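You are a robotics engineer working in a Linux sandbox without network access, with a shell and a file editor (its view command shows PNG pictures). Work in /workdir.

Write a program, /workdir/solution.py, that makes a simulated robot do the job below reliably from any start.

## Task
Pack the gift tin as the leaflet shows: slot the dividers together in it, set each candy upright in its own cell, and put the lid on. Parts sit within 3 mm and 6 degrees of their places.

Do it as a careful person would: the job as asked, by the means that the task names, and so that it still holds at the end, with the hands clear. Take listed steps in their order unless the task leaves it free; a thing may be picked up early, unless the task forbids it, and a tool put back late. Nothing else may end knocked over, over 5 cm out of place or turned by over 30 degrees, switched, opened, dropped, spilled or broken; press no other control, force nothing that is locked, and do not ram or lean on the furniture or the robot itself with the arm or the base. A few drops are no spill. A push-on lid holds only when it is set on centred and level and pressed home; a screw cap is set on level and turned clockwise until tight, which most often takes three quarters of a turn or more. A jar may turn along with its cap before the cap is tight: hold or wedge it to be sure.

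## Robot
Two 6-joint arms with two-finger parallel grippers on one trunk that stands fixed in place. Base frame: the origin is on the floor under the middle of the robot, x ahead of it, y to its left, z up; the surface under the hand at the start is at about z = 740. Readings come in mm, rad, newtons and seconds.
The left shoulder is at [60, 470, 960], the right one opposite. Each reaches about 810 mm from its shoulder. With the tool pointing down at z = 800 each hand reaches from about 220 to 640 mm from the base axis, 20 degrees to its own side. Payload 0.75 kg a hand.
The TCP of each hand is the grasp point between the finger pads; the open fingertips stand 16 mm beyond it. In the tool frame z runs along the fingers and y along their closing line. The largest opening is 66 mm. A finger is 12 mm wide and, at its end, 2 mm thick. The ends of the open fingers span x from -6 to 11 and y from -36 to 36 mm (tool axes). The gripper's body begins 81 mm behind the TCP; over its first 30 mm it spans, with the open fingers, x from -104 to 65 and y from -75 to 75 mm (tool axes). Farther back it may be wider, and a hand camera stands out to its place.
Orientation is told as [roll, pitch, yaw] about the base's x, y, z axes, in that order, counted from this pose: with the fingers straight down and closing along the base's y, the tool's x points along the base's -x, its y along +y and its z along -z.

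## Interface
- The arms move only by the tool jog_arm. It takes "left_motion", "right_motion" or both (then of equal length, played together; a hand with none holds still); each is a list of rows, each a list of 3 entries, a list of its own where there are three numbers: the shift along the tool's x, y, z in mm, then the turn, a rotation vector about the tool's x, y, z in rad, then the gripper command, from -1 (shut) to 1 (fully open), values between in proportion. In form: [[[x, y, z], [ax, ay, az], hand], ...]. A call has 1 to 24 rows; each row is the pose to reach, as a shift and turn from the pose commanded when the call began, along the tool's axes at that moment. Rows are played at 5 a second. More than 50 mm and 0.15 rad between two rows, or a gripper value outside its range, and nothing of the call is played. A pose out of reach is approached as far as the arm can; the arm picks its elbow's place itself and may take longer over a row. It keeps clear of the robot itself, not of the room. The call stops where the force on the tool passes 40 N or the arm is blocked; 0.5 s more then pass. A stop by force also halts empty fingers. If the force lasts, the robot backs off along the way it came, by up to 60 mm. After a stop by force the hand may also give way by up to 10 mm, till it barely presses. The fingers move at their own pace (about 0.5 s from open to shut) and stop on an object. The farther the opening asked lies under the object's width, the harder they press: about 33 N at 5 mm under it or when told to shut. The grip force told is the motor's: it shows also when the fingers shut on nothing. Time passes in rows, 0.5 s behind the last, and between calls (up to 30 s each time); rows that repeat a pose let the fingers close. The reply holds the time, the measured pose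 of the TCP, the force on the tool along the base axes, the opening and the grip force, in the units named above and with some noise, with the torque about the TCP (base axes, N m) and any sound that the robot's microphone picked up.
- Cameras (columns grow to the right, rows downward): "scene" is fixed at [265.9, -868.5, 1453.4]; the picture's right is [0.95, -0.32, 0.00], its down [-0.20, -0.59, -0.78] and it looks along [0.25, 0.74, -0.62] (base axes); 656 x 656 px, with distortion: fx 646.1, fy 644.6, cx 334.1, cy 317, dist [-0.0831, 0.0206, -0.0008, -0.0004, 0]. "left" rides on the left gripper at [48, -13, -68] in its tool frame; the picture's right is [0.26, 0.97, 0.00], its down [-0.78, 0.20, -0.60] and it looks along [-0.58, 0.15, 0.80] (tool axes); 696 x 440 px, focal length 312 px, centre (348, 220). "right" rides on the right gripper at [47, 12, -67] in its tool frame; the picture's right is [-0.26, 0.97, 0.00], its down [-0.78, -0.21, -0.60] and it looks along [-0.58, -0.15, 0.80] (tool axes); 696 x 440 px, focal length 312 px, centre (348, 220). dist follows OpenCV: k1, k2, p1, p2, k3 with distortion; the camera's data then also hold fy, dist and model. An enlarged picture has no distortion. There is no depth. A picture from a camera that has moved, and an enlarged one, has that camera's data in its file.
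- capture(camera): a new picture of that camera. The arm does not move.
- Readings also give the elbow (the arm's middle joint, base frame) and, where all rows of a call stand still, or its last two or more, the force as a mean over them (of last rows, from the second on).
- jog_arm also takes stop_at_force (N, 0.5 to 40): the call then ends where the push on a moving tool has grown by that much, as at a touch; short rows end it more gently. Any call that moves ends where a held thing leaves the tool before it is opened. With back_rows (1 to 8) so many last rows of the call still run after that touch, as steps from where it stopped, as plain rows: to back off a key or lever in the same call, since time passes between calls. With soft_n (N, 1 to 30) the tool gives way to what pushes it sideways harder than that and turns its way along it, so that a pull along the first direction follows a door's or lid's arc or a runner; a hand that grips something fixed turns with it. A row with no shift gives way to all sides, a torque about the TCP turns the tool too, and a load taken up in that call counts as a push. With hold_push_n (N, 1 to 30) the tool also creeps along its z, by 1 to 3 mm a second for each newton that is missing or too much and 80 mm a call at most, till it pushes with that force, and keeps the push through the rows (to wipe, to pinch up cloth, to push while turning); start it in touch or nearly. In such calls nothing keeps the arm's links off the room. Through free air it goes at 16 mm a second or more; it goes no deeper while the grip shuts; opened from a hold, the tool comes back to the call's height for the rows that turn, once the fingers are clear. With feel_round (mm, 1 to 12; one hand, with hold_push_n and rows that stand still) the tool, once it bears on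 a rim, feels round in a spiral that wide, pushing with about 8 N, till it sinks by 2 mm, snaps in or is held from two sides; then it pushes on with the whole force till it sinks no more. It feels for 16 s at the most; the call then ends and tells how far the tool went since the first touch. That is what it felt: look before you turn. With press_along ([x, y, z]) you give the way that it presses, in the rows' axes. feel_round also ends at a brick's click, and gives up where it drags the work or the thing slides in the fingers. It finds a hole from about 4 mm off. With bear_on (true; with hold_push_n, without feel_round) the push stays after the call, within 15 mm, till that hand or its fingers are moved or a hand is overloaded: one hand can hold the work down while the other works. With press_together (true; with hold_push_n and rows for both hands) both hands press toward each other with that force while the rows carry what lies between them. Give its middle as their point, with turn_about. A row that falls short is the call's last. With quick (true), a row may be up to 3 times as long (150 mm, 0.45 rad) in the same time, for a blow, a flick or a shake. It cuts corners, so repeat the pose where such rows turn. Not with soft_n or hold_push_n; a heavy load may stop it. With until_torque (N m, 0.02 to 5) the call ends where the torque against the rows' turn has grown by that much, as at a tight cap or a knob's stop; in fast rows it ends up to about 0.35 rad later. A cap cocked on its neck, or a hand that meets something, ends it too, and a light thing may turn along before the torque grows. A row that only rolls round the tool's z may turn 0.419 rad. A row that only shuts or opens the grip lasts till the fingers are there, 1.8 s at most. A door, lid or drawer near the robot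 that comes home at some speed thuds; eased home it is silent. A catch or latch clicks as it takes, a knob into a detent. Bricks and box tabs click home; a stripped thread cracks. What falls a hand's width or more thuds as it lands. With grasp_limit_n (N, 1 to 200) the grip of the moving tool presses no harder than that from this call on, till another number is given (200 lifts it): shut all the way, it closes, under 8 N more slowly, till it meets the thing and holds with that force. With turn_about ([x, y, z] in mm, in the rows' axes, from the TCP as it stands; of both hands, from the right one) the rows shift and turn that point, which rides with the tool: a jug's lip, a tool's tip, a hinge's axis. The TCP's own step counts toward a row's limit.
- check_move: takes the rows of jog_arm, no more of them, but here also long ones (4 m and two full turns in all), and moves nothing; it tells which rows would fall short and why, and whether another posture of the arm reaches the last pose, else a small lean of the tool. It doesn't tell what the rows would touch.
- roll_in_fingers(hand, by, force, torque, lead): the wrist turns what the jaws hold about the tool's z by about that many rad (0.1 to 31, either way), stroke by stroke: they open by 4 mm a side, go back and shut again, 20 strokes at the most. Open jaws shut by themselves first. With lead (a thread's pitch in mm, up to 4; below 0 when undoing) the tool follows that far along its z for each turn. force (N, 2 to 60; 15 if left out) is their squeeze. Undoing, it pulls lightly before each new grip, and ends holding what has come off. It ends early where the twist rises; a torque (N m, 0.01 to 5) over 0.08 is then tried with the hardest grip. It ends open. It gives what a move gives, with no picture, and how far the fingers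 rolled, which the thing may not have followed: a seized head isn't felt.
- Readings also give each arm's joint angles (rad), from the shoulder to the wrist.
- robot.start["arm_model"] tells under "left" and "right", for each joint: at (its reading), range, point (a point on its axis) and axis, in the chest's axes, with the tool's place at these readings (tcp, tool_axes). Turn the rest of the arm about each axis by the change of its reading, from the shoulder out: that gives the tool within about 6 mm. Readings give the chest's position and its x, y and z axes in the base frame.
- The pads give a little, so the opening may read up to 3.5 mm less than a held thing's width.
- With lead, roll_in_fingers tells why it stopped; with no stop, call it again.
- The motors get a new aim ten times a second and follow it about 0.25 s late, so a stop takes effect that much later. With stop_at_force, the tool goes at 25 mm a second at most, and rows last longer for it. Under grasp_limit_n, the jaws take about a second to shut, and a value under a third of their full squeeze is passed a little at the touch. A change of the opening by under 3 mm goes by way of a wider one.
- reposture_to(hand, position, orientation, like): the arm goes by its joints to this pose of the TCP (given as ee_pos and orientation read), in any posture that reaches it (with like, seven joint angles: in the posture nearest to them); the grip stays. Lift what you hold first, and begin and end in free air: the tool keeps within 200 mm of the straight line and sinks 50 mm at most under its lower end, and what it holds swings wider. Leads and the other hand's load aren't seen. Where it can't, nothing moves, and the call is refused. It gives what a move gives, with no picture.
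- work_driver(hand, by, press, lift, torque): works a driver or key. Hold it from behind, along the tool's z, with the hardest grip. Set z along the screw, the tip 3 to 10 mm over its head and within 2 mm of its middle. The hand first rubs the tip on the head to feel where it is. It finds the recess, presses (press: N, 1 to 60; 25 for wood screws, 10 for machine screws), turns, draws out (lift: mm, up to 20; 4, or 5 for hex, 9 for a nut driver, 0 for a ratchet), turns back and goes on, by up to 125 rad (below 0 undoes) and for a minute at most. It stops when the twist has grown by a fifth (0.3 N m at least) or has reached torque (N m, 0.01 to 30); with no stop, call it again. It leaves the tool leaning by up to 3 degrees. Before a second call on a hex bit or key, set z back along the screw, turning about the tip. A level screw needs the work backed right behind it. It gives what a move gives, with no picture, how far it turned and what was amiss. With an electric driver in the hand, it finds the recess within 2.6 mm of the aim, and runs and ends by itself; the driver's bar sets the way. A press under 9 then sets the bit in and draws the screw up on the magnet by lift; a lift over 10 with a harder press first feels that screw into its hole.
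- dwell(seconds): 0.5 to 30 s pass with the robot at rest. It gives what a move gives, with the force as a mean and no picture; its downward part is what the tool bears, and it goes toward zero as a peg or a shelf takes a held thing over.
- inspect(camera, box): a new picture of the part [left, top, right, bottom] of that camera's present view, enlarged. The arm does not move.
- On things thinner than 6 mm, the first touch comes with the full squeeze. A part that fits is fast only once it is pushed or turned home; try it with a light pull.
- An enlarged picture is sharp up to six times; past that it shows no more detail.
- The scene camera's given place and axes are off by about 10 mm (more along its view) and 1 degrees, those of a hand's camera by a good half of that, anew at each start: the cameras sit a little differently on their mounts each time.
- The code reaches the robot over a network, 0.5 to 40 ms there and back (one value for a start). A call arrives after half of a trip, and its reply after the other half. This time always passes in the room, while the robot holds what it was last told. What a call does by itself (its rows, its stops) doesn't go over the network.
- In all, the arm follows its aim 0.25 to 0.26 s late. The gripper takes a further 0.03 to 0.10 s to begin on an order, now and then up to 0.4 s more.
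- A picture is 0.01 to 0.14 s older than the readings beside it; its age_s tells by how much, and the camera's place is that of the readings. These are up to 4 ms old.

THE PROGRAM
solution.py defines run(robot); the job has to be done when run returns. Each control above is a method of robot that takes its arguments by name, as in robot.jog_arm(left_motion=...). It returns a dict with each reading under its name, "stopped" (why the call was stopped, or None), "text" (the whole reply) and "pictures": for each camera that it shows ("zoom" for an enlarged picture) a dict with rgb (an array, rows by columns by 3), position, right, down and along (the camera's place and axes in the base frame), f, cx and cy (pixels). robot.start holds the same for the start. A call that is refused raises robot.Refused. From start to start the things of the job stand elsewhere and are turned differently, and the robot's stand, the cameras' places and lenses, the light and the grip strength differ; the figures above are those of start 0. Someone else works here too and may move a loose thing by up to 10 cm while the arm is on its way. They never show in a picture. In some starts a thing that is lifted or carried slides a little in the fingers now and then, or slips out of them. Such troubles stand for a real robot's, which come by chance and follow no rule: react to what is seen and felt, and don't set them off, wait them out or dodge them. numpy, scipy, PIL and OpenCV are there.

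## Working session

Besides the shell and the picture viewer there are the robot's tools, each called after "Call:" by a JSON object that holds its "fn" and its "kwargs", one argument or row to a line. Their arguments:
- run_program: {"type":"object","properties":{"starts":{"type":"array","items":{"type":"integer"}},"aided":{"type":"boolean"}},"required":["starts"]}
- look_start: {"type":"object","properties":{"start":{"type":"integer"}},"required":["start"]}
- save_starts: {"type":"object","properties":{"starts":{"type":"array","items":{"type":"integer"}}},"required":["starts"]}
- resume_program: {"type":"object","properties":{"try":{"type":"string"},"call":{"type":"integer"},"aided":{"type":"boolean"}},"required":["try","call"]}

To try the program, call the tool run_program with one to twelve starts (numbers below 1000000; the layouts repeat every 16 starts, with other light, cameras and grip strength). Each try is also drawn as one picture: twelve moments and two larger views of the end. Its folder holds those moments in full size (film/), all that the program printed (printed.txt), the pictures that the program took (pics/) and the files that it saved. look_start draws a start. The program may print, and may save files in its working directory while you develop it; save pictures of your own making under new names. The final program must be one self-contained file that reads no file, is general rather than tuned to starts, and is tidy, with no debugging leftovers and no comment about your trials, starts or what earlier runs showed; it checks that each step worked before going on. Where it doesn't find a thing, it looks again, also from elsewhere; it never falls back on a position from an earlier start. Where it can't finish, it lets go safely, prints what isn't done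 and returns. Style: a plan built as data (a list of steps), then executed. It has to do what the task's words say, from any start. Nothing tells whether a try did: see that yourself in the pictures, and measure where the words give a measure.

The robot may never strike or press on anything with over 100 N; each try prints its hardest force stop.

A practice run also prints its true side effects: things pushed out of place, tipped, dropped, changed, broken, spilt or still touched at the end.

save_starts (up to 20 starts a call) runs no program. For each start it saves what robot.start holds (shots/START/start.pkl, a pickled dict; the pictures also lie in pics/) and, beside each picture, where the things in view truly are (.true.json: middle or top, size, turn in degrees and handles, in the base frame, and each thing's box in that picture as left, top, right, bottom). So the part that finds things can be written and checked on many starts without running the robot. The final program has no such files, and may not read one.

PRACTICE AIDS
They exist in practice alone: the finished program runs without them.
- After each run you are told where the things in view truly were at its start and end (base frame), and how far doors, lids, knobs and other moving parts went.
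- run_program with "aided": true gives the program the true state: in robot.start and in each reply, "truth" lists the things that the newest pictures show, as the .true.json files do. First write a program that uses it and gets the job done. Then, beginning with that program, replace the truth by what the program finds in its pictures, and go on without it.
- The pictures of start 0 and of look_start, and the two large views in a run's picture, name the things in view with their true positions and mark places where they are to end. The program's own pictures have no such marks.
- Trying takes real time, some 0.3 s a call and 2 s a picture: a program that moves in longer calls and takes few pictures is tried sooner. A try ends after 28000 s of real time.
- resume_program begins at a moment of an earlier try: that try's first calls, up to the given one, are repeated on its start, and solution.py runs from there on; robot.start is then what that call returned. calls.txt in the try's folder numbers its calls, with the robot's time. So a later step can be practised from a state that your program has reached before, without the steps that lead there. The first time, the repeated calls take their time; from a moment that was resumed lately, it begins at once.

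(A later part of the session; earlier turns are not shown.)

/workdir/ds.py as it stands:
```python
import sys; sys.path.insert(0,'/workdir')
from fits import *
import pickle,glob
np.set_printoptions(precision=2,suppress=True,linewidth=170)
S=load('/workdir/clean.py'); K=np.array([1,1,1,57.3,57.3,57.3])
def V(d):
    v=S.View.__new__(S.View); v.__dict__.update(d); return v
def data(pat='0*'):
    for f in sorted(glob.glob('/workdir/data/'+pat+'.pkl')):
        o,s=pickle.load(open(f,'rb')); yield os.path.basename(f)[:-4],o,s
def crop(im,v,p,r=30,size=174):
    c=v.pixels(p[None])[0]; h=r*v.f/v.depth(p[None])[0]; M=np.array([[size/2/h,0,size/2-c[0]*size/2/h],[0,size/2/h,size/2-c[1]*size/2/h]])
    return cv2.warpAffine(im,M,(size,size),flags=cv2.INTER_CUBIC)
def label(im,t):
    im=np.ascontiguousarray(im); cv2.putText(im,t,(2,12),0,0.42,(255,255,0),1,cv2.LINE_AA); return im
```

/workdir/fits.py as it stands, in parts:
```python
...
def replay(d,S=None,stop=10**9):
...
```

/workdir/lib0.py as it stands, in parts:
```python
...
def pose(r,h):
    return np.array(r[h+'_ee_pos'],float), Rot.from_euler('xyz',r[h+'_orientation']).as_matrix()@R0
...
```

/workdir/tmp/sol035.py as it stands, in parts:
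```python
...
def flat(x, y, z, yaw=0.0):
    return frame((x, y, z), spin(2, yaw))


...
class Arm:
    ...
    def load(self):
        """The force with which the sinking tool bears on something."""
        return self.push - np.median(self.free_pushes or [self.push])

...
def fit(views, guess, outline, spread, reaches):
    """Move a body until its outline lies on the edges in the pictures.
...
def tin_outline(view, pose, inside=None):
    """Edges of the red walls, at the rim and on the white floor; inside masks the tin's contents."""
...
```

View /workdir/tmp/a.png

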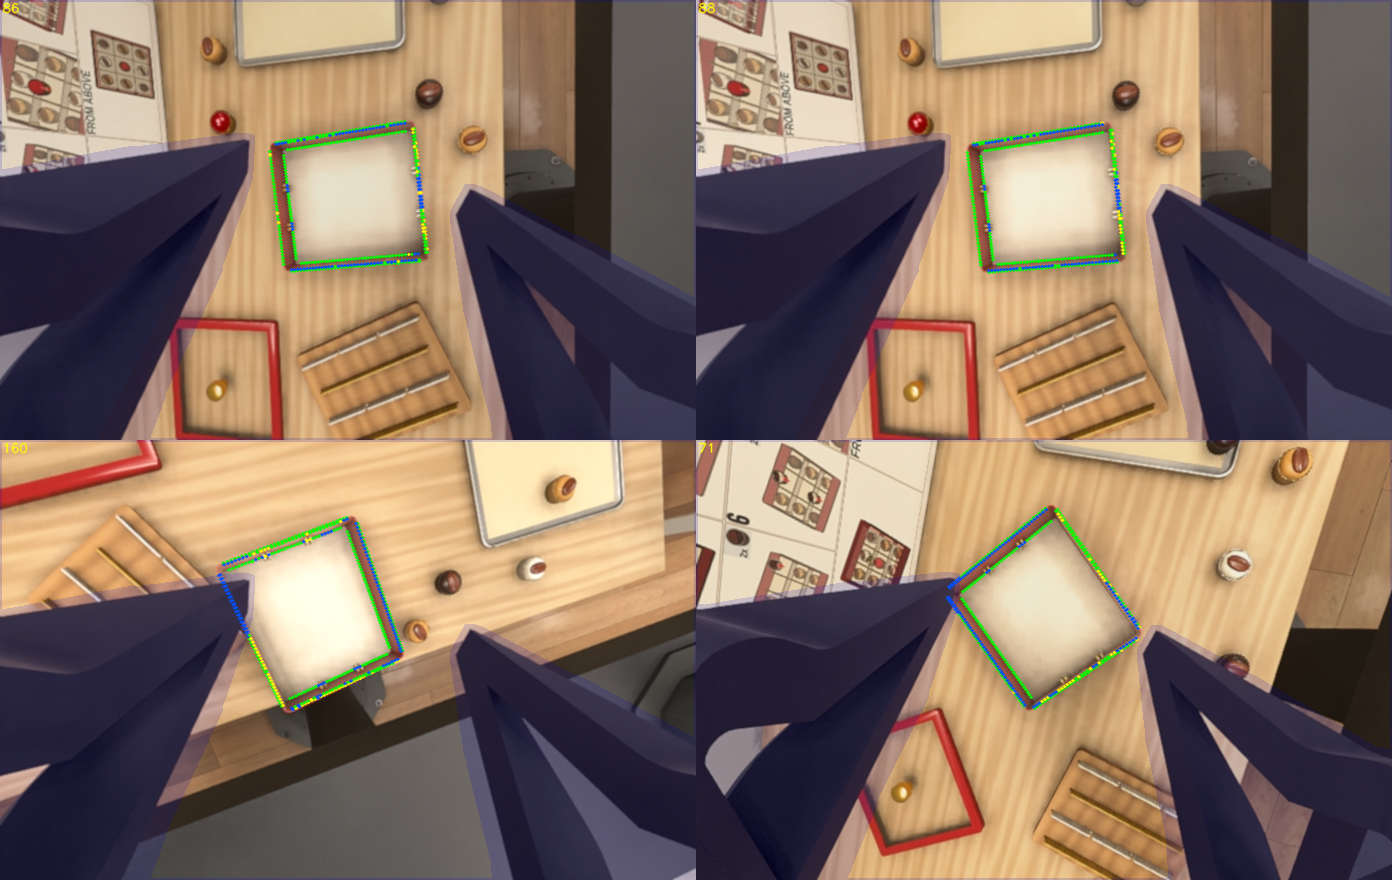

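```bash
cd /workdir && cat > tmp/sh.py <<'E'
import sys,glob,re,collections,numpy as np
for d in sorted(glob.glob(f'/workdir/runs/{sys.argv[1]}_start*')):
    D=collections.defaultdict(list)
    for l in open(d+'/notes.txt'):
        m=re.match(r'\[\d+\]\s+(fit|calib|rack) ([a-z ]+) (\d+) ([\d.]+)',l)
        if m: D[m[1][0]+':'+m[2].split()[-1][:4]].append(float(m[4]))
    print(d[-3:],' '.join('%s %.2f/%.2f'%(k,min(v),np.median(v)) for k,v in sorted(D.items())))
E
python tmp/sh.py 035; cat > tmp/f1.py <<'E'
import sys; sys.path.insert(0,'/workdir')
from ds import *
for d in sorted(glob.glob('/workdir/runs/035_start*')):
    S=load('/workdir/tmp/sol035.py'); out=[]; of=S.fit_fingers
    def ff(v,t,w):
        r=of(v,t,w); out.append(round(r.share,2)); return r
    S.fit_fingers=ff; replay(d,S,stop=12); print(d[-2:],out,end='; ')
E
python tmp/f1.py
```

```text
t64 c:left 0.63/0.69 c:righ 0.73/0.88 f:divi 0.03/1.00 f:tin 0.00/0.06 r:divi 0.13/0.22
t65 c:left 0.84/0.88 c:righ 0.35/0.75 f:divi 0.85/0.95 f:held 0.57/0.67 f:pral 0.70/0.97 f:tin 0.78/0.94 r:divi 0.84/0.86
t66 c:left 0.74/0.88 c:righ 0.76/0.89 f:choc 0.90/0.93 f:divi 0.88/1.00 f:held 0.77/0.95 f:lid 0.75/0.85 f:pral 0.00/1.00 f:tin 0.50/0.93 f:truf 0.93/1.00 r:divi 0.77/0.83
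t67 c:left 0.60/0.62 c:righ 0.77/0.92 f:choc 0.98/0.98 f:divi 1.00/1.00 f:pral 1.00/1.00 f:tin 0.11/0.13 r:divi 0.27/0.42
t68 c:left 0.62/0.69 c:righ 0.63/0.71 f:divi 0.84/0.95 f:pral 0.97/0.99 f:tin 0.65/0.92 r:divi 0.67/0.72
t69 c:left 0.54/0.65 c:righ 0.83/0.91 f:choc 0.80/0.92 f:divi 0.78/0.97 f:held 0.87/0.88 f:pral 0.92/1.00 f:tin 0.65/0.92 r:divi 0.63/0.68
t70 c:left 0.68/0.77 c:righ 0.84/0.92 f:choc 0.92/0.95 f:divi 0.84/0.99 f:held 0.77/0.88 f:pral 0.00/1.00 f:tin 0.68/0.94 r:divi 0.82/0.89
t71 c:left 0.79/0.85 c:righ 0.81/0.92 f:choc 0.88/0.93 f:divi 0.77/1.00 f:held 0.58/0.79 f:lid 0.79/0.80 f:pral 0.67/1.00 f:tin 0.57/0.95 f:truf 1.00/1.00 r:divi 0.71/0.73
t72 c:left 0.81/0.89 c:righ 0.71/0.86 f:choc 0.50/0.88 f:divi 0.90/1.00 f:held 0.75/0.95 f:lid 0.82/0.89 f:pral 0.78/1.00 f:tin 0.51/0.94 f:truf 0.00/1.00 r:divi 0.52/0.63
t73 c:left 0.57/0.62 c:righ 0.65/0.70 f:choc 0.87/0.88 f:divi 0.60/0.98 f:held 0.90/0.95 f:pral 0.95/1.00 f:tin 0.65/0.92 r:divi 0.50/0.64
t74 c:left 0.78/0.85 c:righ 0.67/0.80 f:choc 0.55/0.90 f:divi 0.88/1.00 f:held 0.73/0.95 f:lid 0.71/0.81 f:pral 0.90/1.00 f:tin 0.48/0.93 f:truf 0.98/0.99 r:divi 0.68/0.74
t75 c:left 0.74/0.84 c:righ 0.74/0.87 f:choc 0.88/0.88 f:divi 0.89/0.93 f:pral 1.00/1.00 f:tin 0.68/0.95 r:divi 0.80/0.83
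64 [0.97, 0.97, 1.0, 0.98]; 65 [0.97, 0.93, 0.99, 0.97]; 66 [0.99, 0.89, 1.0, 0.96]; 67 [0.95, 0.98, 0.97, 0.98]; 68 [0.97, 0.88, 0.99, 0.95]; 69 [0.89, 0.98, 0.99, 0.99]; 70 [0.94, 0.98, 0.96, 0.99]; 71 [0.88, 0.97, 0.98, 0.99]; 72 [0.98, 0.99, 0.99, 0.96]; 73 [0.95, 1.0, 1.0, 0.93]; 74 [0.94, 0.98, 0.98, 0.93]; 75 [0.91, 1.0, 0.99, 0.91]; 
```

```bash
cd /workdir && python tmp/sh.py 033 | cut -c1-60; python tmp/sh.py 034 | cut -c1-60; grep -v '~' runs/035_start69/notes.txt | grep calib | tr '\n' ';' | sed 's/  */ /g' | cut -c1-900
```

```text
t33 c:left 0.82/0.88 c:righ 0.79/0.90 f:choc 0.88/0.96 f:div
t35 c:left 0.61/0.63 c:righ 0.72/0.88 f:choc 0.95/0.95 f:div
t36 c:left 0.89/0.92 c:righ 0.77/0.87 f:divi 0.84/0.94 f:hel
t37 c:left 0.68/0.71 c:righ 0.81/0.93 f:choc 0.87/0.97 f:div
t39 c:left 0.74/0.89 c:righ 0.64/0.90 f:choc 0.00/0.95 f:div
t40 c:left 0.64/0.71 c:righ 0.67/0.82 f:choc 0.68/0.90 f:div
t41 c:left 0.78/0.90 c:righ 0.78/0.88 f:divi 0.44/0.84 f:tin
t42 c:left 0.65/0.86 c:righ 0.79/0.90 f:choc 0.68/0.95 f:div
t43 c:left 0.81/0.91 c:righ 0.73/0.90 f:choc 0.52/0.91 f:div
t44 c:left 0.73/0.89 c:righ 0.76/0.88 f:choc 0.88/0.94 f:div
t45 c:left 0.76/0.85 c:righ 0.75/0.89 f:choc 0.73/0.92 f:div
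t47 c:left 0.63/0.77 c:righ 0.78/0.91 f:choc 0.80/0.95 f:div
t48 c:left 0.79/0.93 c:righ 0.87/0.92 f:choc 0.98/0.99 f:div
t50 c:left 0.79/0.86 c:righ 0.68/0.70 f:choc 0.93/0.93 f:div
t53 c:left 0.83/0.90 c:righ 0.84/0.87 f:choc 0.95/0.96 f:div
t55 c:left 0.88/0.90 c:righ 0.77/0.89 f:choc 0.93/0.93 f:div
t58 c:left 0.90/0.91 c:righ 0.62/0.68 f:choc 0.82/0.82 f:div
t60 c:left 0.77/0.86 c:righ 0.84/0.91 f:choc 0.97/0.97 f:div
[72] calib left 271 0.79;[75] calib left 193 0.67;[77] calib left 194 0.68;[79] calib left 191 0.67;[81] calib left 190 0.66;[83] calib left 187 0.65;[88] calib right 206 0.85;[90] calib right 233 0.96;[93] calib right 292 0.86;[96] calib right 196 0.91;[98] calib right 184 0.91;[100] calib right 207 0.86;[172] calib left 185 0.88;[175] calib left 179 0.7;[287] calib left 184 0.86;[290] calib left 217 0.77;[292] calib left 182 0.84;[294] calib left 271 0.61;[296] calib left 270 0.61;[301] calib right 261 0.91;[303] calib right 336 0.83;[306] calib right 170 0.96;[308] calib right 271 0.84;[310] calib right 198 0.92;[858] calib left 264 0.59;[860] calib left 249 0.56;[931] calib left 258 0.58;[933] calib left 252 0.57;[1004] calib left 248 0.55;[1006] calib left 246 0.54;[1077] calib left 242 0.54;[1079] calib left 254 0.57;
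```

Call:
{"fn": "save_starts", "kwargs": {
  "starts": [1001,2502,7003,12004,33005,54006,75007,96008,170009,280010,390011,410012,520013,630014,740015,850016,960017,123458,654319,999980]
}}

```text
shots/1001: start.pkl, pics/000_scene.true.json, pics/000_right.true.json, pics/000_left.true.json
shots/2502: start.pkl, pics/000_scene.true.json, pics/000_right.true.json, pics/000_left.true.json
shots/7003: start.pkl, pics/000_scene.true.json, pics/000_right.true.json, pics/000_left.true.json
shots/12004: start.pkl, pics/000_scene.true.json, pics/000_right.true.json, pics/000_left.true.json
shots/33005: start.pkl, pics/000_scene.true.json, pics/000_right.true.json, pics/000_left.true.json
shots/54006: start.pkl, pics/000_scene.true.json, pics/000_right.true.json, pics/000_left.true.json
shots/75007: start.pkl, pics/000_scene.true.json, pics/000_right.true.json, pics/000_left.true.json
shots/96008: start.pkl, pics/000_scene.true.json, pics/000_right.true.json, pics/000_left.true.json
shots/170009: start.pkl, pics/000_scene.true.json, pics/000_right.true.json, pics/000_left.true.json
shots/280010: start.pkl, pics/000_scene.true.json, pics/000_right.true.json, pics/000_left.true.json
shots/390011: start.pkl, pics/000_scene.true.json, pics/000_right.true.json, pics/000_left.true.json
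shots/410012: start.pkl, pics/000_scene.true.json, pics/000_right.true.json, pics/000_left.true.json
shots/520013: start.pkl, pics/000_scene.true.json, pics/000_right.true.json, pics/000_left.true.json
shots/630014: start.pkl, pics/000_scene.true.json, pics/000_right.true.json, pics/000_left.true.json
shots/740015: start.pkl, pics/000_scene.true.json, pics/000_right.true.json, pics/000_left.true.json
shots/850016: start.pkl, pics/000_scene.true.json, pics/000_right.true.json, pics/000_left.true.json
shots/960017: start.pkl, pics/000_scene.true.json, pics/000_right.true.json, pics/000_left.true.json
shots/123458: start.pkl, pics/000_scene.true.json, pics/000_right.true.json, pics/000_left.true.json
shots/654319: start.pkl, pics/000_scene.true.json, pics/000_right.true.json, pics/000_left.true.json
shots/999980: start.pkl, pics/000_scene.true.json, pics/000_right.true.json, pics/000_left.true.json
```

```bash
cd /workdir && cat > tmp/blur.py <<'E'
import glob,cv2,numpy as np
def blur(f):
    g=cv2.imread(f).astype(np.float32).mean(2)
    def gm(s):
        a=cv2.GaussianBlur(g,(0,0),s) if s else g
        return np.hypot(*np.gradient(a))
    a,b=gm(0.7),gm(2.5); m=(b>np.percentile(b,99))&(a>=cv2.dilate(a,np.ones((3,3)))*0.9)
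    r=np.median(a[m]/b[m]); return np.sqrt(max(0,(2.5**2-r*r*.49)/(r*r-1)))
for pat in ('/workdir/runs/035_start*','/workdir/shots/*'):
    print(' '.join('%s:%.1f/%.1f'%(d.split('/')[-1][-6:].replace('tart',''),blur(d+'/pics/000_left.png'),blur(d+'/pics/000_right.png')) for d in sorted(glob.glob(pat)) if 'runs' in d or len(d.split('/')[-1])>3))
for d in ('64','67','69','66'):
    import json
    fs=sorted(glob.glob(f'/workdir/runs/035_start{d}/pics/*zoom*.png'))[:12]; print(d,[round(blur(f),1) for f in fs])
E
python tmp/blur.py
```

```text
64:1.0/0.4 65:0.4/0.5 66:0.5/0.5 67:0.9/0.5 68:1.0/0.9 69:1.0/0.5 70:0.8/0.4 71:0.6/0.4 72:0.5/0.4 73:1.0/0.8 74:0.7/0.9 75:0.6/0.8
1001:0.7/0.7 12004:0.9/0.9 123458:0.7/0.6 170009:0.6/0.5 2502:0.7/1.0 280010:0.6/0.5 33005:0.6/0.5 390011:0.7/0.7 410012:0.6/0.5 520013:0.6/1.1 54006:0.4/0.8 630014:0.4/0.5 654319:0.6/0.9 7003:0.4/0.5 740015:0.5/0.8 75007:0.5/0.8 850016:0.5/0.6 960017:0.7/0.4 96008:0.7/0.5 999980:0.9/0.7
64 [np.float32(0.2), np.float32(1.0), np.float32(0.5), np.float32(1.1), np.float32(1.1), np.float32(1.0), np.float32(0.5), np.float32(0.4), np.float32(1.0), np.float32(1.0), np.float32(1.0), np.float32(1.0)]
67 [np.float32(0.6), np.float32(0.7), np.float32(0.4), np.float32(0.5), np.float32(0.7), np.float32(0.5), np.float32(0.7), np.float32(0.7), np.float32(1.2), np.float32(0.6), np.float32(0.7), np.float32(0.4)]
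69 [np.float32(0.6), np.float32(1.1), np.float32(0.6), np.float32(1.1), np.float32(0.6), np.float32(1.1), np.float32(0.7), np.float32(1.2), np.float32(0.7), np.float32(0.6), np.float32(0.6), np.float32(0.6)]
66 [np.float32(0.6), np.float32(0.6), np.float32(0.7), np.float32(0.6), np.float32(0.7), np.float32(0.8), np.float32(0.8), np.float32(0.7), np.float32(0.7), np.float32(0.7), np.float32(0.7), np.float32(0.7)]
```

```bash
cd /workdir && cat > tmp/c1.py <<'E'
import sys; sys.path.insert(0,'/workdir')
from ds import *
for d,stop in (('64',182),('69',101),('73',101),('66',101)):
    S,F=replay(f'/workdir/runs/035_start{d}',load('/workdir/tmp/sol035.py'),stop=stop)
    by={}
    for f in F:
        if f[3] is S.tin_outline and f[4][1][0]==24 and (f[0] not in by or f[5].matched>by[f[0]][5].matched): by[f[0]]=f
    for c in (0.05,0.035,0.025):
        o=lambda v,p:(*S.tin_outline(v,p)[:2],c); out=[]; bad=[]; dz=[]
        for f in list(by.values())[:12]:
            r=S.fit(f[1],f[2],o,*f[4]); out.append(round(r.share,2)); dz.append(np.linalg.norm(r.pose[:3,3]-f[5].pose[:3,3]))
            bad.append(max(S.fit(f[1],r.pose@S.flat(*s),o,*f[4]).share for s in ((0,0,0,1.57),(70,0,0,0),(0,70,0,0),(50,50,0,0.5))))
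        print(d,c,out,'moved %.1f'%max(dz),'wrong',np.round(bad,2))
E
python tmp/c1.py
```

```text
64 0.05 [0.93, 0.88, 0.93, 0.89, 0.92, 0.96, 0.7, 0.71, 0.72, 0.69, 0.7, 0.7] moved 0.0 wrong [0.4  0.69 0.78 0.72 0.63 0.64 0.4  0.34 0.34 0.35 0.34 0.39]
64 0.035 [0.94, 0.88, 0.93, 0.9, 0.96, 0.97, 0.8, 0.79, 0.84, 0.81, 0.82, 0.79] moved 0.5 wrong [0.44 0.71 0.81 0.74 0.63 0.64 0.44 0.41 0.41 0.41 0.4  0.43]
64 0.025 [0.94, 0.89, 0.95, 0.9, 0.95, 0.97, 0.85, 0.84, 0.86, 0.86, 0.89, 0.84] moved 0.7 wrong [0.46 0.71 0.79 0.72 0.63 0.66 0.44 0.43 0.43 0.42 0.42 0.44]
69 0.05 [0.79, 0.67, 0.68, 0.67, 0.66, 0.65, 0.85, 0.96, 0.86, 0.91, 0.91, 0.86] moved 0.0 wrong [0.46 0.6  0.59 0.59 0.59 0.6  0.48 0.73 0.54 0.79 0.68 0.76]
69 0.035 [0.76, 0.77, 0.79, 0.76, 0.76, 0.72, 0.86, 0.96, 0.88, 0.94, 0.93, 0.84] moved 0.7 wrong [0.54 0.59 0.6  0.59 0.61 0.6  0.54 0.73 0.55 0.78 0.69 0.78]
69 0.025 [0.83, 0.82, 0.83, 0.83, 0.82, 0.81, 0.88, 0.97, 0.89, 0.95, 0.93, 0.82] moved 0.8 wrong [0.5  0.6  0.6  0.59 0.6  0.6  0.61 0.73 0.56 0.81 0.7  0.79]
73 0.05 [0.67, 0.68, 0.67, 0.66, 0.68, 0.65, 0.72, 0.71, 0.71, 0.72, 0.78, 0.87] moved 0.0 wrong [0.43 0.41 0.41 0.41 0.43 0.41 0.42 0.42 0.42 0.42 0.5  0.72]
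73 0.035 [0.72, 0.72, 0.71, 0.74, 0.73, 0.72, 0.76, 0.74, 0.74, 0.77, 0.31, 0.91] moved 28.4 wrong [0.44 0.29 0.42 0.43 0.44 0.43 0.42 0.42 0.42 0.42 0.45 0.74]
73 0.025 [0.73, 0.8, 0.72, 0.76, 0.73, 0.74, 0.79, 0.77, 0.75, 0.78, 0.31, 0.92] moved 28.5 wrong [0.46 0.31 0.43 0.43 0.45 0.3  0.47 0.43 0.43 0.43 0.45 0.73]
66 0.05 [0.79, 0.95, 0.92, 0.9, 0.87, 0.92, 0.74, 0.91, 0.83, 0.91, 0.87, 0.88] moved 0.0 wrong [0.4  0.72 0.66 0.55 0.54 0.73 0.42 0.7  0.57 0.76 0.56 0.7 ]
66 0.035 [0.84, 0.95, 0.93, 0.92, 0.89, 0.92, 0.79, 0.94, 0.87, 0.93, 0.87, 0.9] moved 0.4 wrong [0.46 0.72 0.65 0.55 0.54 0.75 0.43 0.72 0.58 0.79 0.58 0.7 ]
66 0.025 [0.84, 0.97, 0.94, 0.92, 0.91, 0.94, 0.83, 0.94, 0.89, 0.93, 0.87, 0.91] moved 0.3 wrong [0.47 0.76 0.66 0.56 0.54 0.73 0.47 0.73 0.58 0.78 0.59 0.72]
```

```bash
cd /workdir && for s in 69 73; do grep -v '~' runs/035_start$s/notes.txt | grep -B4 -A1 "left the tool" | cut -c1-170; done; echo; grep -v '~' runs/035_start70/notes.txt | grep -B3 -A14 "not in the fingers" | cut -c1-150; echo; grep -v '~' runs/035_start71/notes.txt | awk '/INJECT ta|INJECT ti/{f=1} f' | grep -v -E "calib|fit|hover|confirm.* 1.0 " | head -50 | cut -c1-170
```

```text
[143]    put praline [ 0.08  0.5   1.75 -0.02 -0.4  -0.41] 6.2
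[146] transfer left chocolate [343.18 122.02] -> [490. 200.] lean 0 [-0.55  0.79  1.35 -0.03  0.99 -0.57]
[151]    fit chocolate 56 0.93 [ 1.31 -0.32  0.    0.   -0.   -2.92]
[160]    gripped chocolate 33.2 [ 1.   -1.19  0.33 -0.11 -0.03  0.34] [ 0.55 -0.76  1.01]
[163] TROUBLE the left arm stopped: stopped in row 5 (left hand): the held thing left the tool; the commanded pose is now the measured one
[163] TROUBLE! Trouble('the left arm stopped: stopped in row 5 (left hand): the held thing left the tool; the commanded pose is now the measured one') False
[172]    calib left 185 0.88
[146] == bring_tin
[146] transfer right divinity [324.99  63.24] -> [ 450. -160.] lean -20 [ 0.81  0.83  1.31 -0.37  1.13 -1.1 ]
[149]    fit divinity 36 0.6 [ 18.93 -10.94  -0.     0.     0.    -2.05]
[158]    gripped divinity 30.1 [-1.53 -0.11  0.21  0.12 -0.17 -0.03] [ 0.33 -0.32 -0.09]
[159] TROUBLE! Trouble('the right arm stopped: stopped in row 4 (right hand): the held thing left the tool; the commanded pose is now the measured one') False
[170]    calib right 286 0.82

[213] transfer left long divider [371.34 143.66] -> [360.58  27.48] lean 0 [-0.97  0.86  1.19 -0.04  1.08 -1.08]
[217]    fit long divider 88 1.0 [ 0.83  0.93  0.    0.   -0.    0.18]
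[226]    gripped long divider 0.4 [2.54 1.   1.37 0.04 0.18 0.36] [-0.1  -0.11  0.2 ]
[226] TROUBLE! Trouble('the long divider is not in the fingers') False
[236]    calib left 202 0.93
[238]    calib left 285 0.76
[293]    rack long divider 433 0.89
[293]    rack short divider 296 0.82
[293]    rack long divider 326 0.93
[293]    rack short divider 266 0.85
[295]    confirm praline [ 570.98 -361.27] praline 1.0 [ 570.79 -360.53]
[297]    confirm praline [ 572.89 -276.25] praline 1.0 [ 571.26 -275.51]
[299]    confirm truffle [ 644.2  -407.64] truffle 0.97 [ 641.89 -407.33]
[301]    confirm chocolate [ 403.37 -355.15] chocolate 1.0 [ 400.39 -355.27]
[303]    confirm divinity [ 651.78 -176.91] divinity 1.0 [ 649.9  -177.08]
[305]    confirm praline [ 290.92 -198.97] praline 1.0 [ 288.86 -200.35]
[307]    confirm praline [ 434.98 -219.32] praline 1.0 [ 432.95 -220.12]
[309]    confirm divinity [ 311.05 -372.15] divinity 1.0 [ 308.51 -372.39]

[765] INJECT table chocolate [478.0, 156.0, 757.0] 81
[765] TROUBLE! Trouble('injected drop') False
[846]    confirm chocolate [474.  152.5] divinity 0.28 [472.06 161.21]
[846]    toppled 0.82 [0.76 0.63 0.16]
[846]    stock divi[ 651 -323] divi[569 -90] truf[ 427 -219] choc[597  -2] choc![464 148] 
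[846] TROUBLE! Trouble('the chocolate cannot be brought to its place') False
[925]    confirm chocolate [474. 154.] divinity 0.32 [474.06 162.19]
[925]    toppled 0.82 [0.76 0.63 0.16]
[925]    stock divi[ 651 -323] divi[569 -90] truf[ 427 -219] choc[597  -1] choc![463 148] 
[925] TROUBLE! Trouble('the chocolate cannot be brought to its place') False
[1004]    confirm chocolate [474. 154.] divinity 0.28 [471.85 161.44]
[1004]    toppled 0.82 [0.76 0.63 0.16]
[1004]    stock divi[ 652 -323] divi[568 -90] truf[ 427 -219] choc[596  -2] choc![463 148] 
[1004] TROUBLE! Trouble('the chocolate cannot be brought to its place') False
[1083]    confirm chocolate [474. 154.] divinity 0.28 [473.89 162.34]
[1083]    toppled 0.82 [0.76 0.63 0.16]
[1083]    stock divi[ 651 -323] divi[568 -90] truf[ 427 -218] choc[596  -2] choc![463 149] 
[1083] transfer left chocolate [596.49  -1.64] -> [310. 180.] lean 40 [-0.54  0.62  1.94 -0.79  0.93  2.4 ]
[1096]    gripped chocolate 32.5 [-1.47 -0.09  0.4  -0.03  0.31 -0.2 ] [-0.25 -0.32  0.74]
[1105]    put chocolate [ 0.65 -0.29  1.34  0.68 -0.35  0.  ] 3.1
[1108] transfer left chocolate [310.07 179.29] -> [310. 180.] lean 0 [-0.9   0.49  1.96  0.09  0.67 -0.72]
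[1121]    gripped chocolate 32.1 [-0.19  0.4   1.48 -0.2  -0.66 -0.13] [0.27 0.22 0.38]
[1129]    put chocolate [-0.55 -0.74 -0.01  0.09 -0.    0.25] 2.6
[1132] transfer left chocolate [309.08 180.11] -> [401.51 105.47] lean -20 [-0.99  0.84  1.29  0.46  1.12  1.07]
[1143]    gripped chocolate 32.1 [ 1.47  0.81 -0.02 -0.35 -0.25 -0.4 ] [ 0.54 -0.37  0.9 ]
[1164]    put chocolate [ 0.2   0.35  1.78 -0.02  0.17  0.11] -0.8
[1169] TRUE choc[1 1](0.2 -1.4 z18 y0 t0)
[1169]    sits chocolate [-0.12  0.76  0.01  0.52 -0.22  0.34]
[1169] == pack chocolate -1 -1
[1171]    toppled 0.85 [0.76 0.63 0.16]
[1181]    gripped chocolate 32.5 [-0.4  -1.21  1.25  0.05  0.04 -0.2 ] [-0.22 -0.72  2.62]
[1187] INJECT table chocolate [383.0, -98.0, 761.0] 81
[1187] TROUBLE! Trouble('injected drop') False
[1261]    confirm truffle [ 430.41 -217.38] truffle 0.98 [ 426.91 -218.48]
[1263]    confirm divinity [371.6  -88.92] divinity 0.3 [386.65 -99.34]
[1263]    toppled 0.88 [-0.63  0.76  0.16]
[1263]    stock divi[ 651 -323] divi[568 -90] truf[ 427 -218] choc![ 388 -111] 
[1263] transfer right chocolate [ 388.46 -110.58] -> [ 410. -120.] lean -46 [0.46 0.84 1.5  0.98 1.08 0.92]
[1265]    toppled 0.88 [-0.63  0.76  0.16]
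[1276]    gripped chocolate 32.3 [-0.67 -1.26  0.68 -0.16  0.34  0.05] [ 0.16 -0.06  1.46]
[1285]    put chocolate [-0.44 -1.06  0.93 -0.04  0.22  0.01] 3.4
[1290] transfer right chocolate [ 413.93 -119.86] -> [287.48  -4.6 ] lean -10 [1.09 0.94 1.02 0.07 1.33 0.17]
[1303]    gripped chocolate 32.4 [-0.63  0.68 -0.48  0.54 -0.09 -0.39] [1.01 1.28 1.01]
[1328]    put chocolate [-0.33 -0.76  1.83  0.15 -0.04  0.05] 1.4
[1333] TRUE choc[-1 -1](1.7 -0.7 z18 y2 t0) choc[1 1](1.3 -0.4 z18 y1 t0)
[1333]    sits chocolate [ 1.52  0.09  0.    0.03 -0.05  1.71]
[1333] == pack divinity 0 1
[1333] transfer right divinity [ 651.15 -323.3 ] -> [340.8  102.63] lean -20 [1.06 1.01 0.91 0.19 0.87 2.7 ]
[1347]    gripped divinity 32.5 [ 0.29 -0.72 -0.57 -0.18 -0.15 -0.03] [-0.51 -0.44  1.1 ]
[1368]    put divinity [ 0.12 -0.35  3.31  0.11  0.1   0.22] 1.9
```

```bash
cd /workdir && for s in 65 72 74; do echo "== $s"; grep -v '~' runs/035_start$s/notes.txt | awk '/INJECT ta|INJECT ti/{f=1} f' | grep -E "INJECT|toppled|stock|TROUBLE|transfer|put|gripped" | head -22 | cut -c1-190; done
```

```text
== 65
[522] INJECT tin praline [362.0, -54.0, 760.0] 81
[522] TROUBLE! Trouble('injected drop') False
[602]    toppled 0.6 False
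[604]    toppled 0.82 [ 0.34 -0.93  0.16]
[604]    stock choc[ 523 -323] truf[ 591 -223] divi[ 655 -259] divi[ 438 -318] pral[ 413 -528] choc[ 308 -312] pral![358 -41] 
[604] TROUBLE! Trouble('no grip reaches both places') False
[684]    toppled 0.6 False
[686]    toppled 0.6 False
[688]    toppled 0.6 False
[692]    toppled 0.6 False
[694]    toppled 0.6 False
[696]    toppled 0.6 False
[698]    toppled 0.6 False
[700]    toppled 0.6 False
[702]    toppled 0.6 False
[704]    toppled 0.6 False
[708]    toppled 0.6 False
[710]    toppled 0.6 False
[712]    toppled 0.6 False
[714]    toppled 0.6 False
[716]    toppled 0.6 False
[721]    toppled 0.6 False
== 72
[553] INJECT table praline [402.0, -271.0, 761.0] 81
[553] TROUBLE! Trouble('injected drop') False
[634]    toppled 0.83 [-0.63  0.76  0.16]
[636]    stock truf[ 544 -175] divi[ 676 -327] pral[ 667 -225] choc[ 431 -219] divi[ 302 -382] pral![ 420 -281] choc[ 297 -250] 
[636] transfer right praline [ 667.47 -224.89] -> [418.58  -0.94] lean -20 [ 1.    0.89  1.16 -0.32  0.9  -2.12]
[649]    gripped praline 32.2 [-0.08  0.8  -0.05  0.09 -0.21 -0.13] [-2.34  0.43  3.35]
[674]    put praline [ 0.71  0.83  1.33  0.28 -0.29  0.3 ] -2.6
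[679] transfer right praline [ 419.66 -280.64] -> [ 434.37 -302.52] lean -66 [0.17 0.91 1.34 0.51 1.58 0.5 ]
[681]    toppled 0.86 [-0.63  0.76  0.16]
[692]    gripped praline 32.1 [-0.37 -1.16 -0.62 -0.18  0.    0.19] [-0.02  0.23  0.63]
[699]    put praline [-1.33  1.42  3.97 -0.13  0.4   0.21] 3.3
[704] transfer right praline [ 432.51 -302.52] -> [417.68 -55.25] lean -10 [ 0.92  0.93  1.06 -0.17  1.22 -1.29]
[716]    gripped praline 32.8 [-0.1  -0.32  1.01 -0.31 -0.02 -0.25] [-0.17 -0.74  1.52]
[735]    put praline [-0.33 -0.17  1.83  0.1   0.12  0.12] 0.0
[740] transfer right praline [418.43 -58.68] -> [420.95 -58.22] lean -10 [ 0.91  0.93  1.06 -0.17  1.22 -1.3 ]
[751]    gripped praline 32.5 [ 0.62  0.77 -0.57 -0.04 -0.11 -0.33] [ 0.1  -0.02  0.22]
[773]    put praline [-0.76 -0.77 -0.07 -0.01  0.06 -0.07] -0.2
[778] transfer right chocolate [ 431.02 -219.18] -> [423.52  44.89] lean -20 [ 0.98  0.97  1.02 -0.13  0.85 -2.78]
[791]    gripped chocolate 32.6 [-1.27 -0.44 -0.8   0.06 -0.23 -0.04] [-0.77  0.08  0.46]
[812]    put chocolate [-0.27  0.26  2.06 -0.16  0.09  0.22] -0.4
[817] transfer right chocolate [ 297.04 -249.87] -> [304.32 -59.38] lean -20 [1.   0.92 1.11 0.07 1.47 0.11]
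[829]    gripped chocolate 32.8 [ 0.92  0.16  0.16 -0.22 -0.33 -0.08] [-0.11 -0.14  0.7 ]
== 74
[457] INJECT table praline [322.0, -134.0, 755.0] 0
[457] TROUBLE! Trouble('injected drop') False
[541]    stock divi[ 544 -361] divi[ 467 -137] choc[ 436 -271] pral[ 322 -131] choc[ 430 -197] truf[636 -86] pral[ 344 -246] pral[ 287 -276] 
[541] transfer right praline [ 321.86 -131.04] -> [289.76   4.77] lean -10 [1.02 0.83 1.25 0.23 1.08 1.61]
[552]    gripped praline 32.6 [ 0.46 -1.09 -0.16  0.04 -0.12  0.07] [0.78 0.19 0.85]
[569]    put praline [-0.26 -0.54  2.99 -0.34  0.13  0.09] -0.8
[574] transfer right praline [ 287.45 -276.21] -> [408.22   7.9 ] lean -10 [ 0.94  0.96  1.   -0.05  1.05 -2.71]
[586]    gripped praline 33.1 [ 1.4   0.59 -0.27 -0.2  -0.01 -0.04] [-0.05 -0.56  0.08]
[610]    put praline [ 0.18 -0.42  2.26  0.03 -0.04 -0.07] -1.7
[615] transfer right praline [ 344.23 -246.  ] -> [409.95 -43.52] lean -10 [ 0.93  0.96  0.99 -0.16  1.26 -1.3 ]
[628]    gripped praline 32.4 [ 0.39 -0.27 -0.51 -0.03 -0.26 -0.09] [0.24 0.59 0.37]
[651]    put praline [-0.05  0.3   1.07 -0.03 -0.08 -0.13] -0.4
[668]    gripped chocolate 32.7 [-0.06  0.51 -0.78 -0.07 -0.09 -0.04] [-0.15 -1.89  0.04]
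[674] INJECT table chocolate [312.0, -210.0, 757.0] 81
[674] TROUBLE! Trouble('injected drop') False
[752]    toppled 0.86 [ 0.76 -0.63  0.16]
[752]    stock divi[ 544 -360] divi[ 466 -137] truf[635 -86] choc[ 430 -200] choc![ 304 -200] 
[752] transfer right chocolate [ 429.78 -199.51] -> [403.78  63.66] lean -20 [ 1.    1.02  0.92 -0.09  0.91 -2.79]
[764]    gripped chocolate 32.3 [ 0.66  0.39 -0.52  0.05 -0.2  -0.07] [-0.18  0.04  1.12]
[789]    put chocolate [ 2.03  1.36  1.24  0.47 -0.37  0.28] -1.3
[794] transfer left chocolate [402.93  60.03] -> [404.59  61.92] lean -10 [-0.95  0.91  1.1   0.17  1.14  1.18]
[808]    gripped chocolate 32.3 [-0.3  -0.7  -0.37  0.19 -0.31  0.41] [0.73 0.42 0.54]
```

```bash
cd /workdir && for d in runs/03[235]_start*; do echo -n "${d: -2}: "; grep -h "gripped.*divider" $d/notes.txt | awk '{printf "%s ",$5}'; echo -n " | "; done; echo; python - <<'E'
import pickle,glob,numpy as np
for d in ('70','66','72'):
    L=pickle.load(open(f'/workdir/runs/035_start{d}/log.pkl','rb'))
    w=[(i,r['left_gripper_width'],r['left_grasp_force']) for i,(n,k,r) in enumerate(L) if 'left_gripper_width' in r and r['left_gripper_width']<2.5]
    print(d,[x[1] for x in w[:40]],w[0][2] if w else '')
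for d in ('69','73','65'):
    L=pickle.load(open(f'/workdir/runs/035_start{d}/log.pkl','rb'))
    for i,(n,k,r) in enumerate(L):
        if r.get('stopped') and 'left the tool' in r['stopped']:
            s='left' if 'left hand' in r['stopped'] else 'right'; print(d,i,[L[j][2].get(s+'_gripper_width') for j in range(i-3,i+4)],r[s+'_grasp_force'])
E
```

```text
32: 0.7 0.6 0.8 1.0  | 39:  | 33: 0.9 1.1 1.3 1.1  | 35:  | 36: 0.8 0.8 0.8 0.9  | 37: 1.1 0.7 0.9 0.8  | 39: 0.7 0.8 0.7 1.0  | 40: 0.9 0.9 0.6 0.9  | 41: 1.0 0.6  | 42: 0.8 0.8 0.8 0.9  | 43: 0.5 1.1 0.9 0.7  | 44: 1.0 1.2 0.9 1.3  | 45: 1.0 1.0 0.9 0.6  | 47: 1.0 0.6 1.0 1.1  | 64: 1.1 0.9 0.8  | 65: 0.6 0.8 0.8 0.8  | 66: 0.7 0.6 0.8 0.5  | 67:  | 68: 0.5 0.6 0.8 0.9  | 69: 0.7 0.9 0.8 0.7  | 70: 0.4 0.7 0.8 0.7 1.0  | 71: 0.6 0.9 0.9 0.5  | 72: 0.8 0.9 0.9 0.7  | 73: 0.9 0.8 1.0 0.9  | 74: 1.0 1.1 0.8 0.8  | 75: 0.8 1.2 0.7 0.9  | 
70 [0.4, 0.7, 0.7, 0.7, 0.7, 0.7, 0.7, 0.7, 0.7, 0.7, 0.7, 0.7, 0.7, 0.7, 0.7, 0.7, 0.7, 0.7, 0.7, 0.7, 0.7, 0.7, 0.7, 0.7, 0.7, 0.7, 0.7, 0.7, 0.7, 0.7, 0.7, 0.7, 0.7, 0.7, 0.8, 0.7, 0.7, 0.7, 0.7, 0.7] 32.8
66 [0.7, 0.7, 0.7, 0.7, 0.7, 0.7, 0.7, 0.7, 0.7, 0.7, 0.7, 0.7, 0.7, 0.7, 0.7, 0.7, 0.7, 0.7, 0.7, 0.7, 0.7, 0.7, 0.7, 0.7, 0.7, 0.7, 0.7, 0.7, 0.7, 0.7, 0.7, 0.7, 0.7, 0.7, 0.7, 0.7, 0.7, 0.7, 0.7, 0.7] 31.6
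72 [2.4, 2.4, 2.4, 2.4, 2.4, 2.4, 2.4, 2.4, 2.4, 2.4, 2.4, 0.8, 0.8, 0.8, 0.8, 0.8, 0.8, 0.8, 0.8, 0.8, 0.8, 0.8, 0.8, 0.8, 0.8, 0.8, 0.8, 0.8, 0.8, 0.8, 0.8, 0.8, 0.8, 0.8, 0.8, 0.8, 0.8, 0.8, 0.8, 0.8] 33.4
69 163 [33.2, 33.2, 33.2, 0.0, 6.3, 6.3, 6.3] 23.0
73 159 [48.0, 48.0, 30.1, 6.6, 13.1, 13.1, 13.1] 0.2
65 1041 [32.6, 32.6, None, 9.1, 14.9, 14.9, 14.9] 0.0
```

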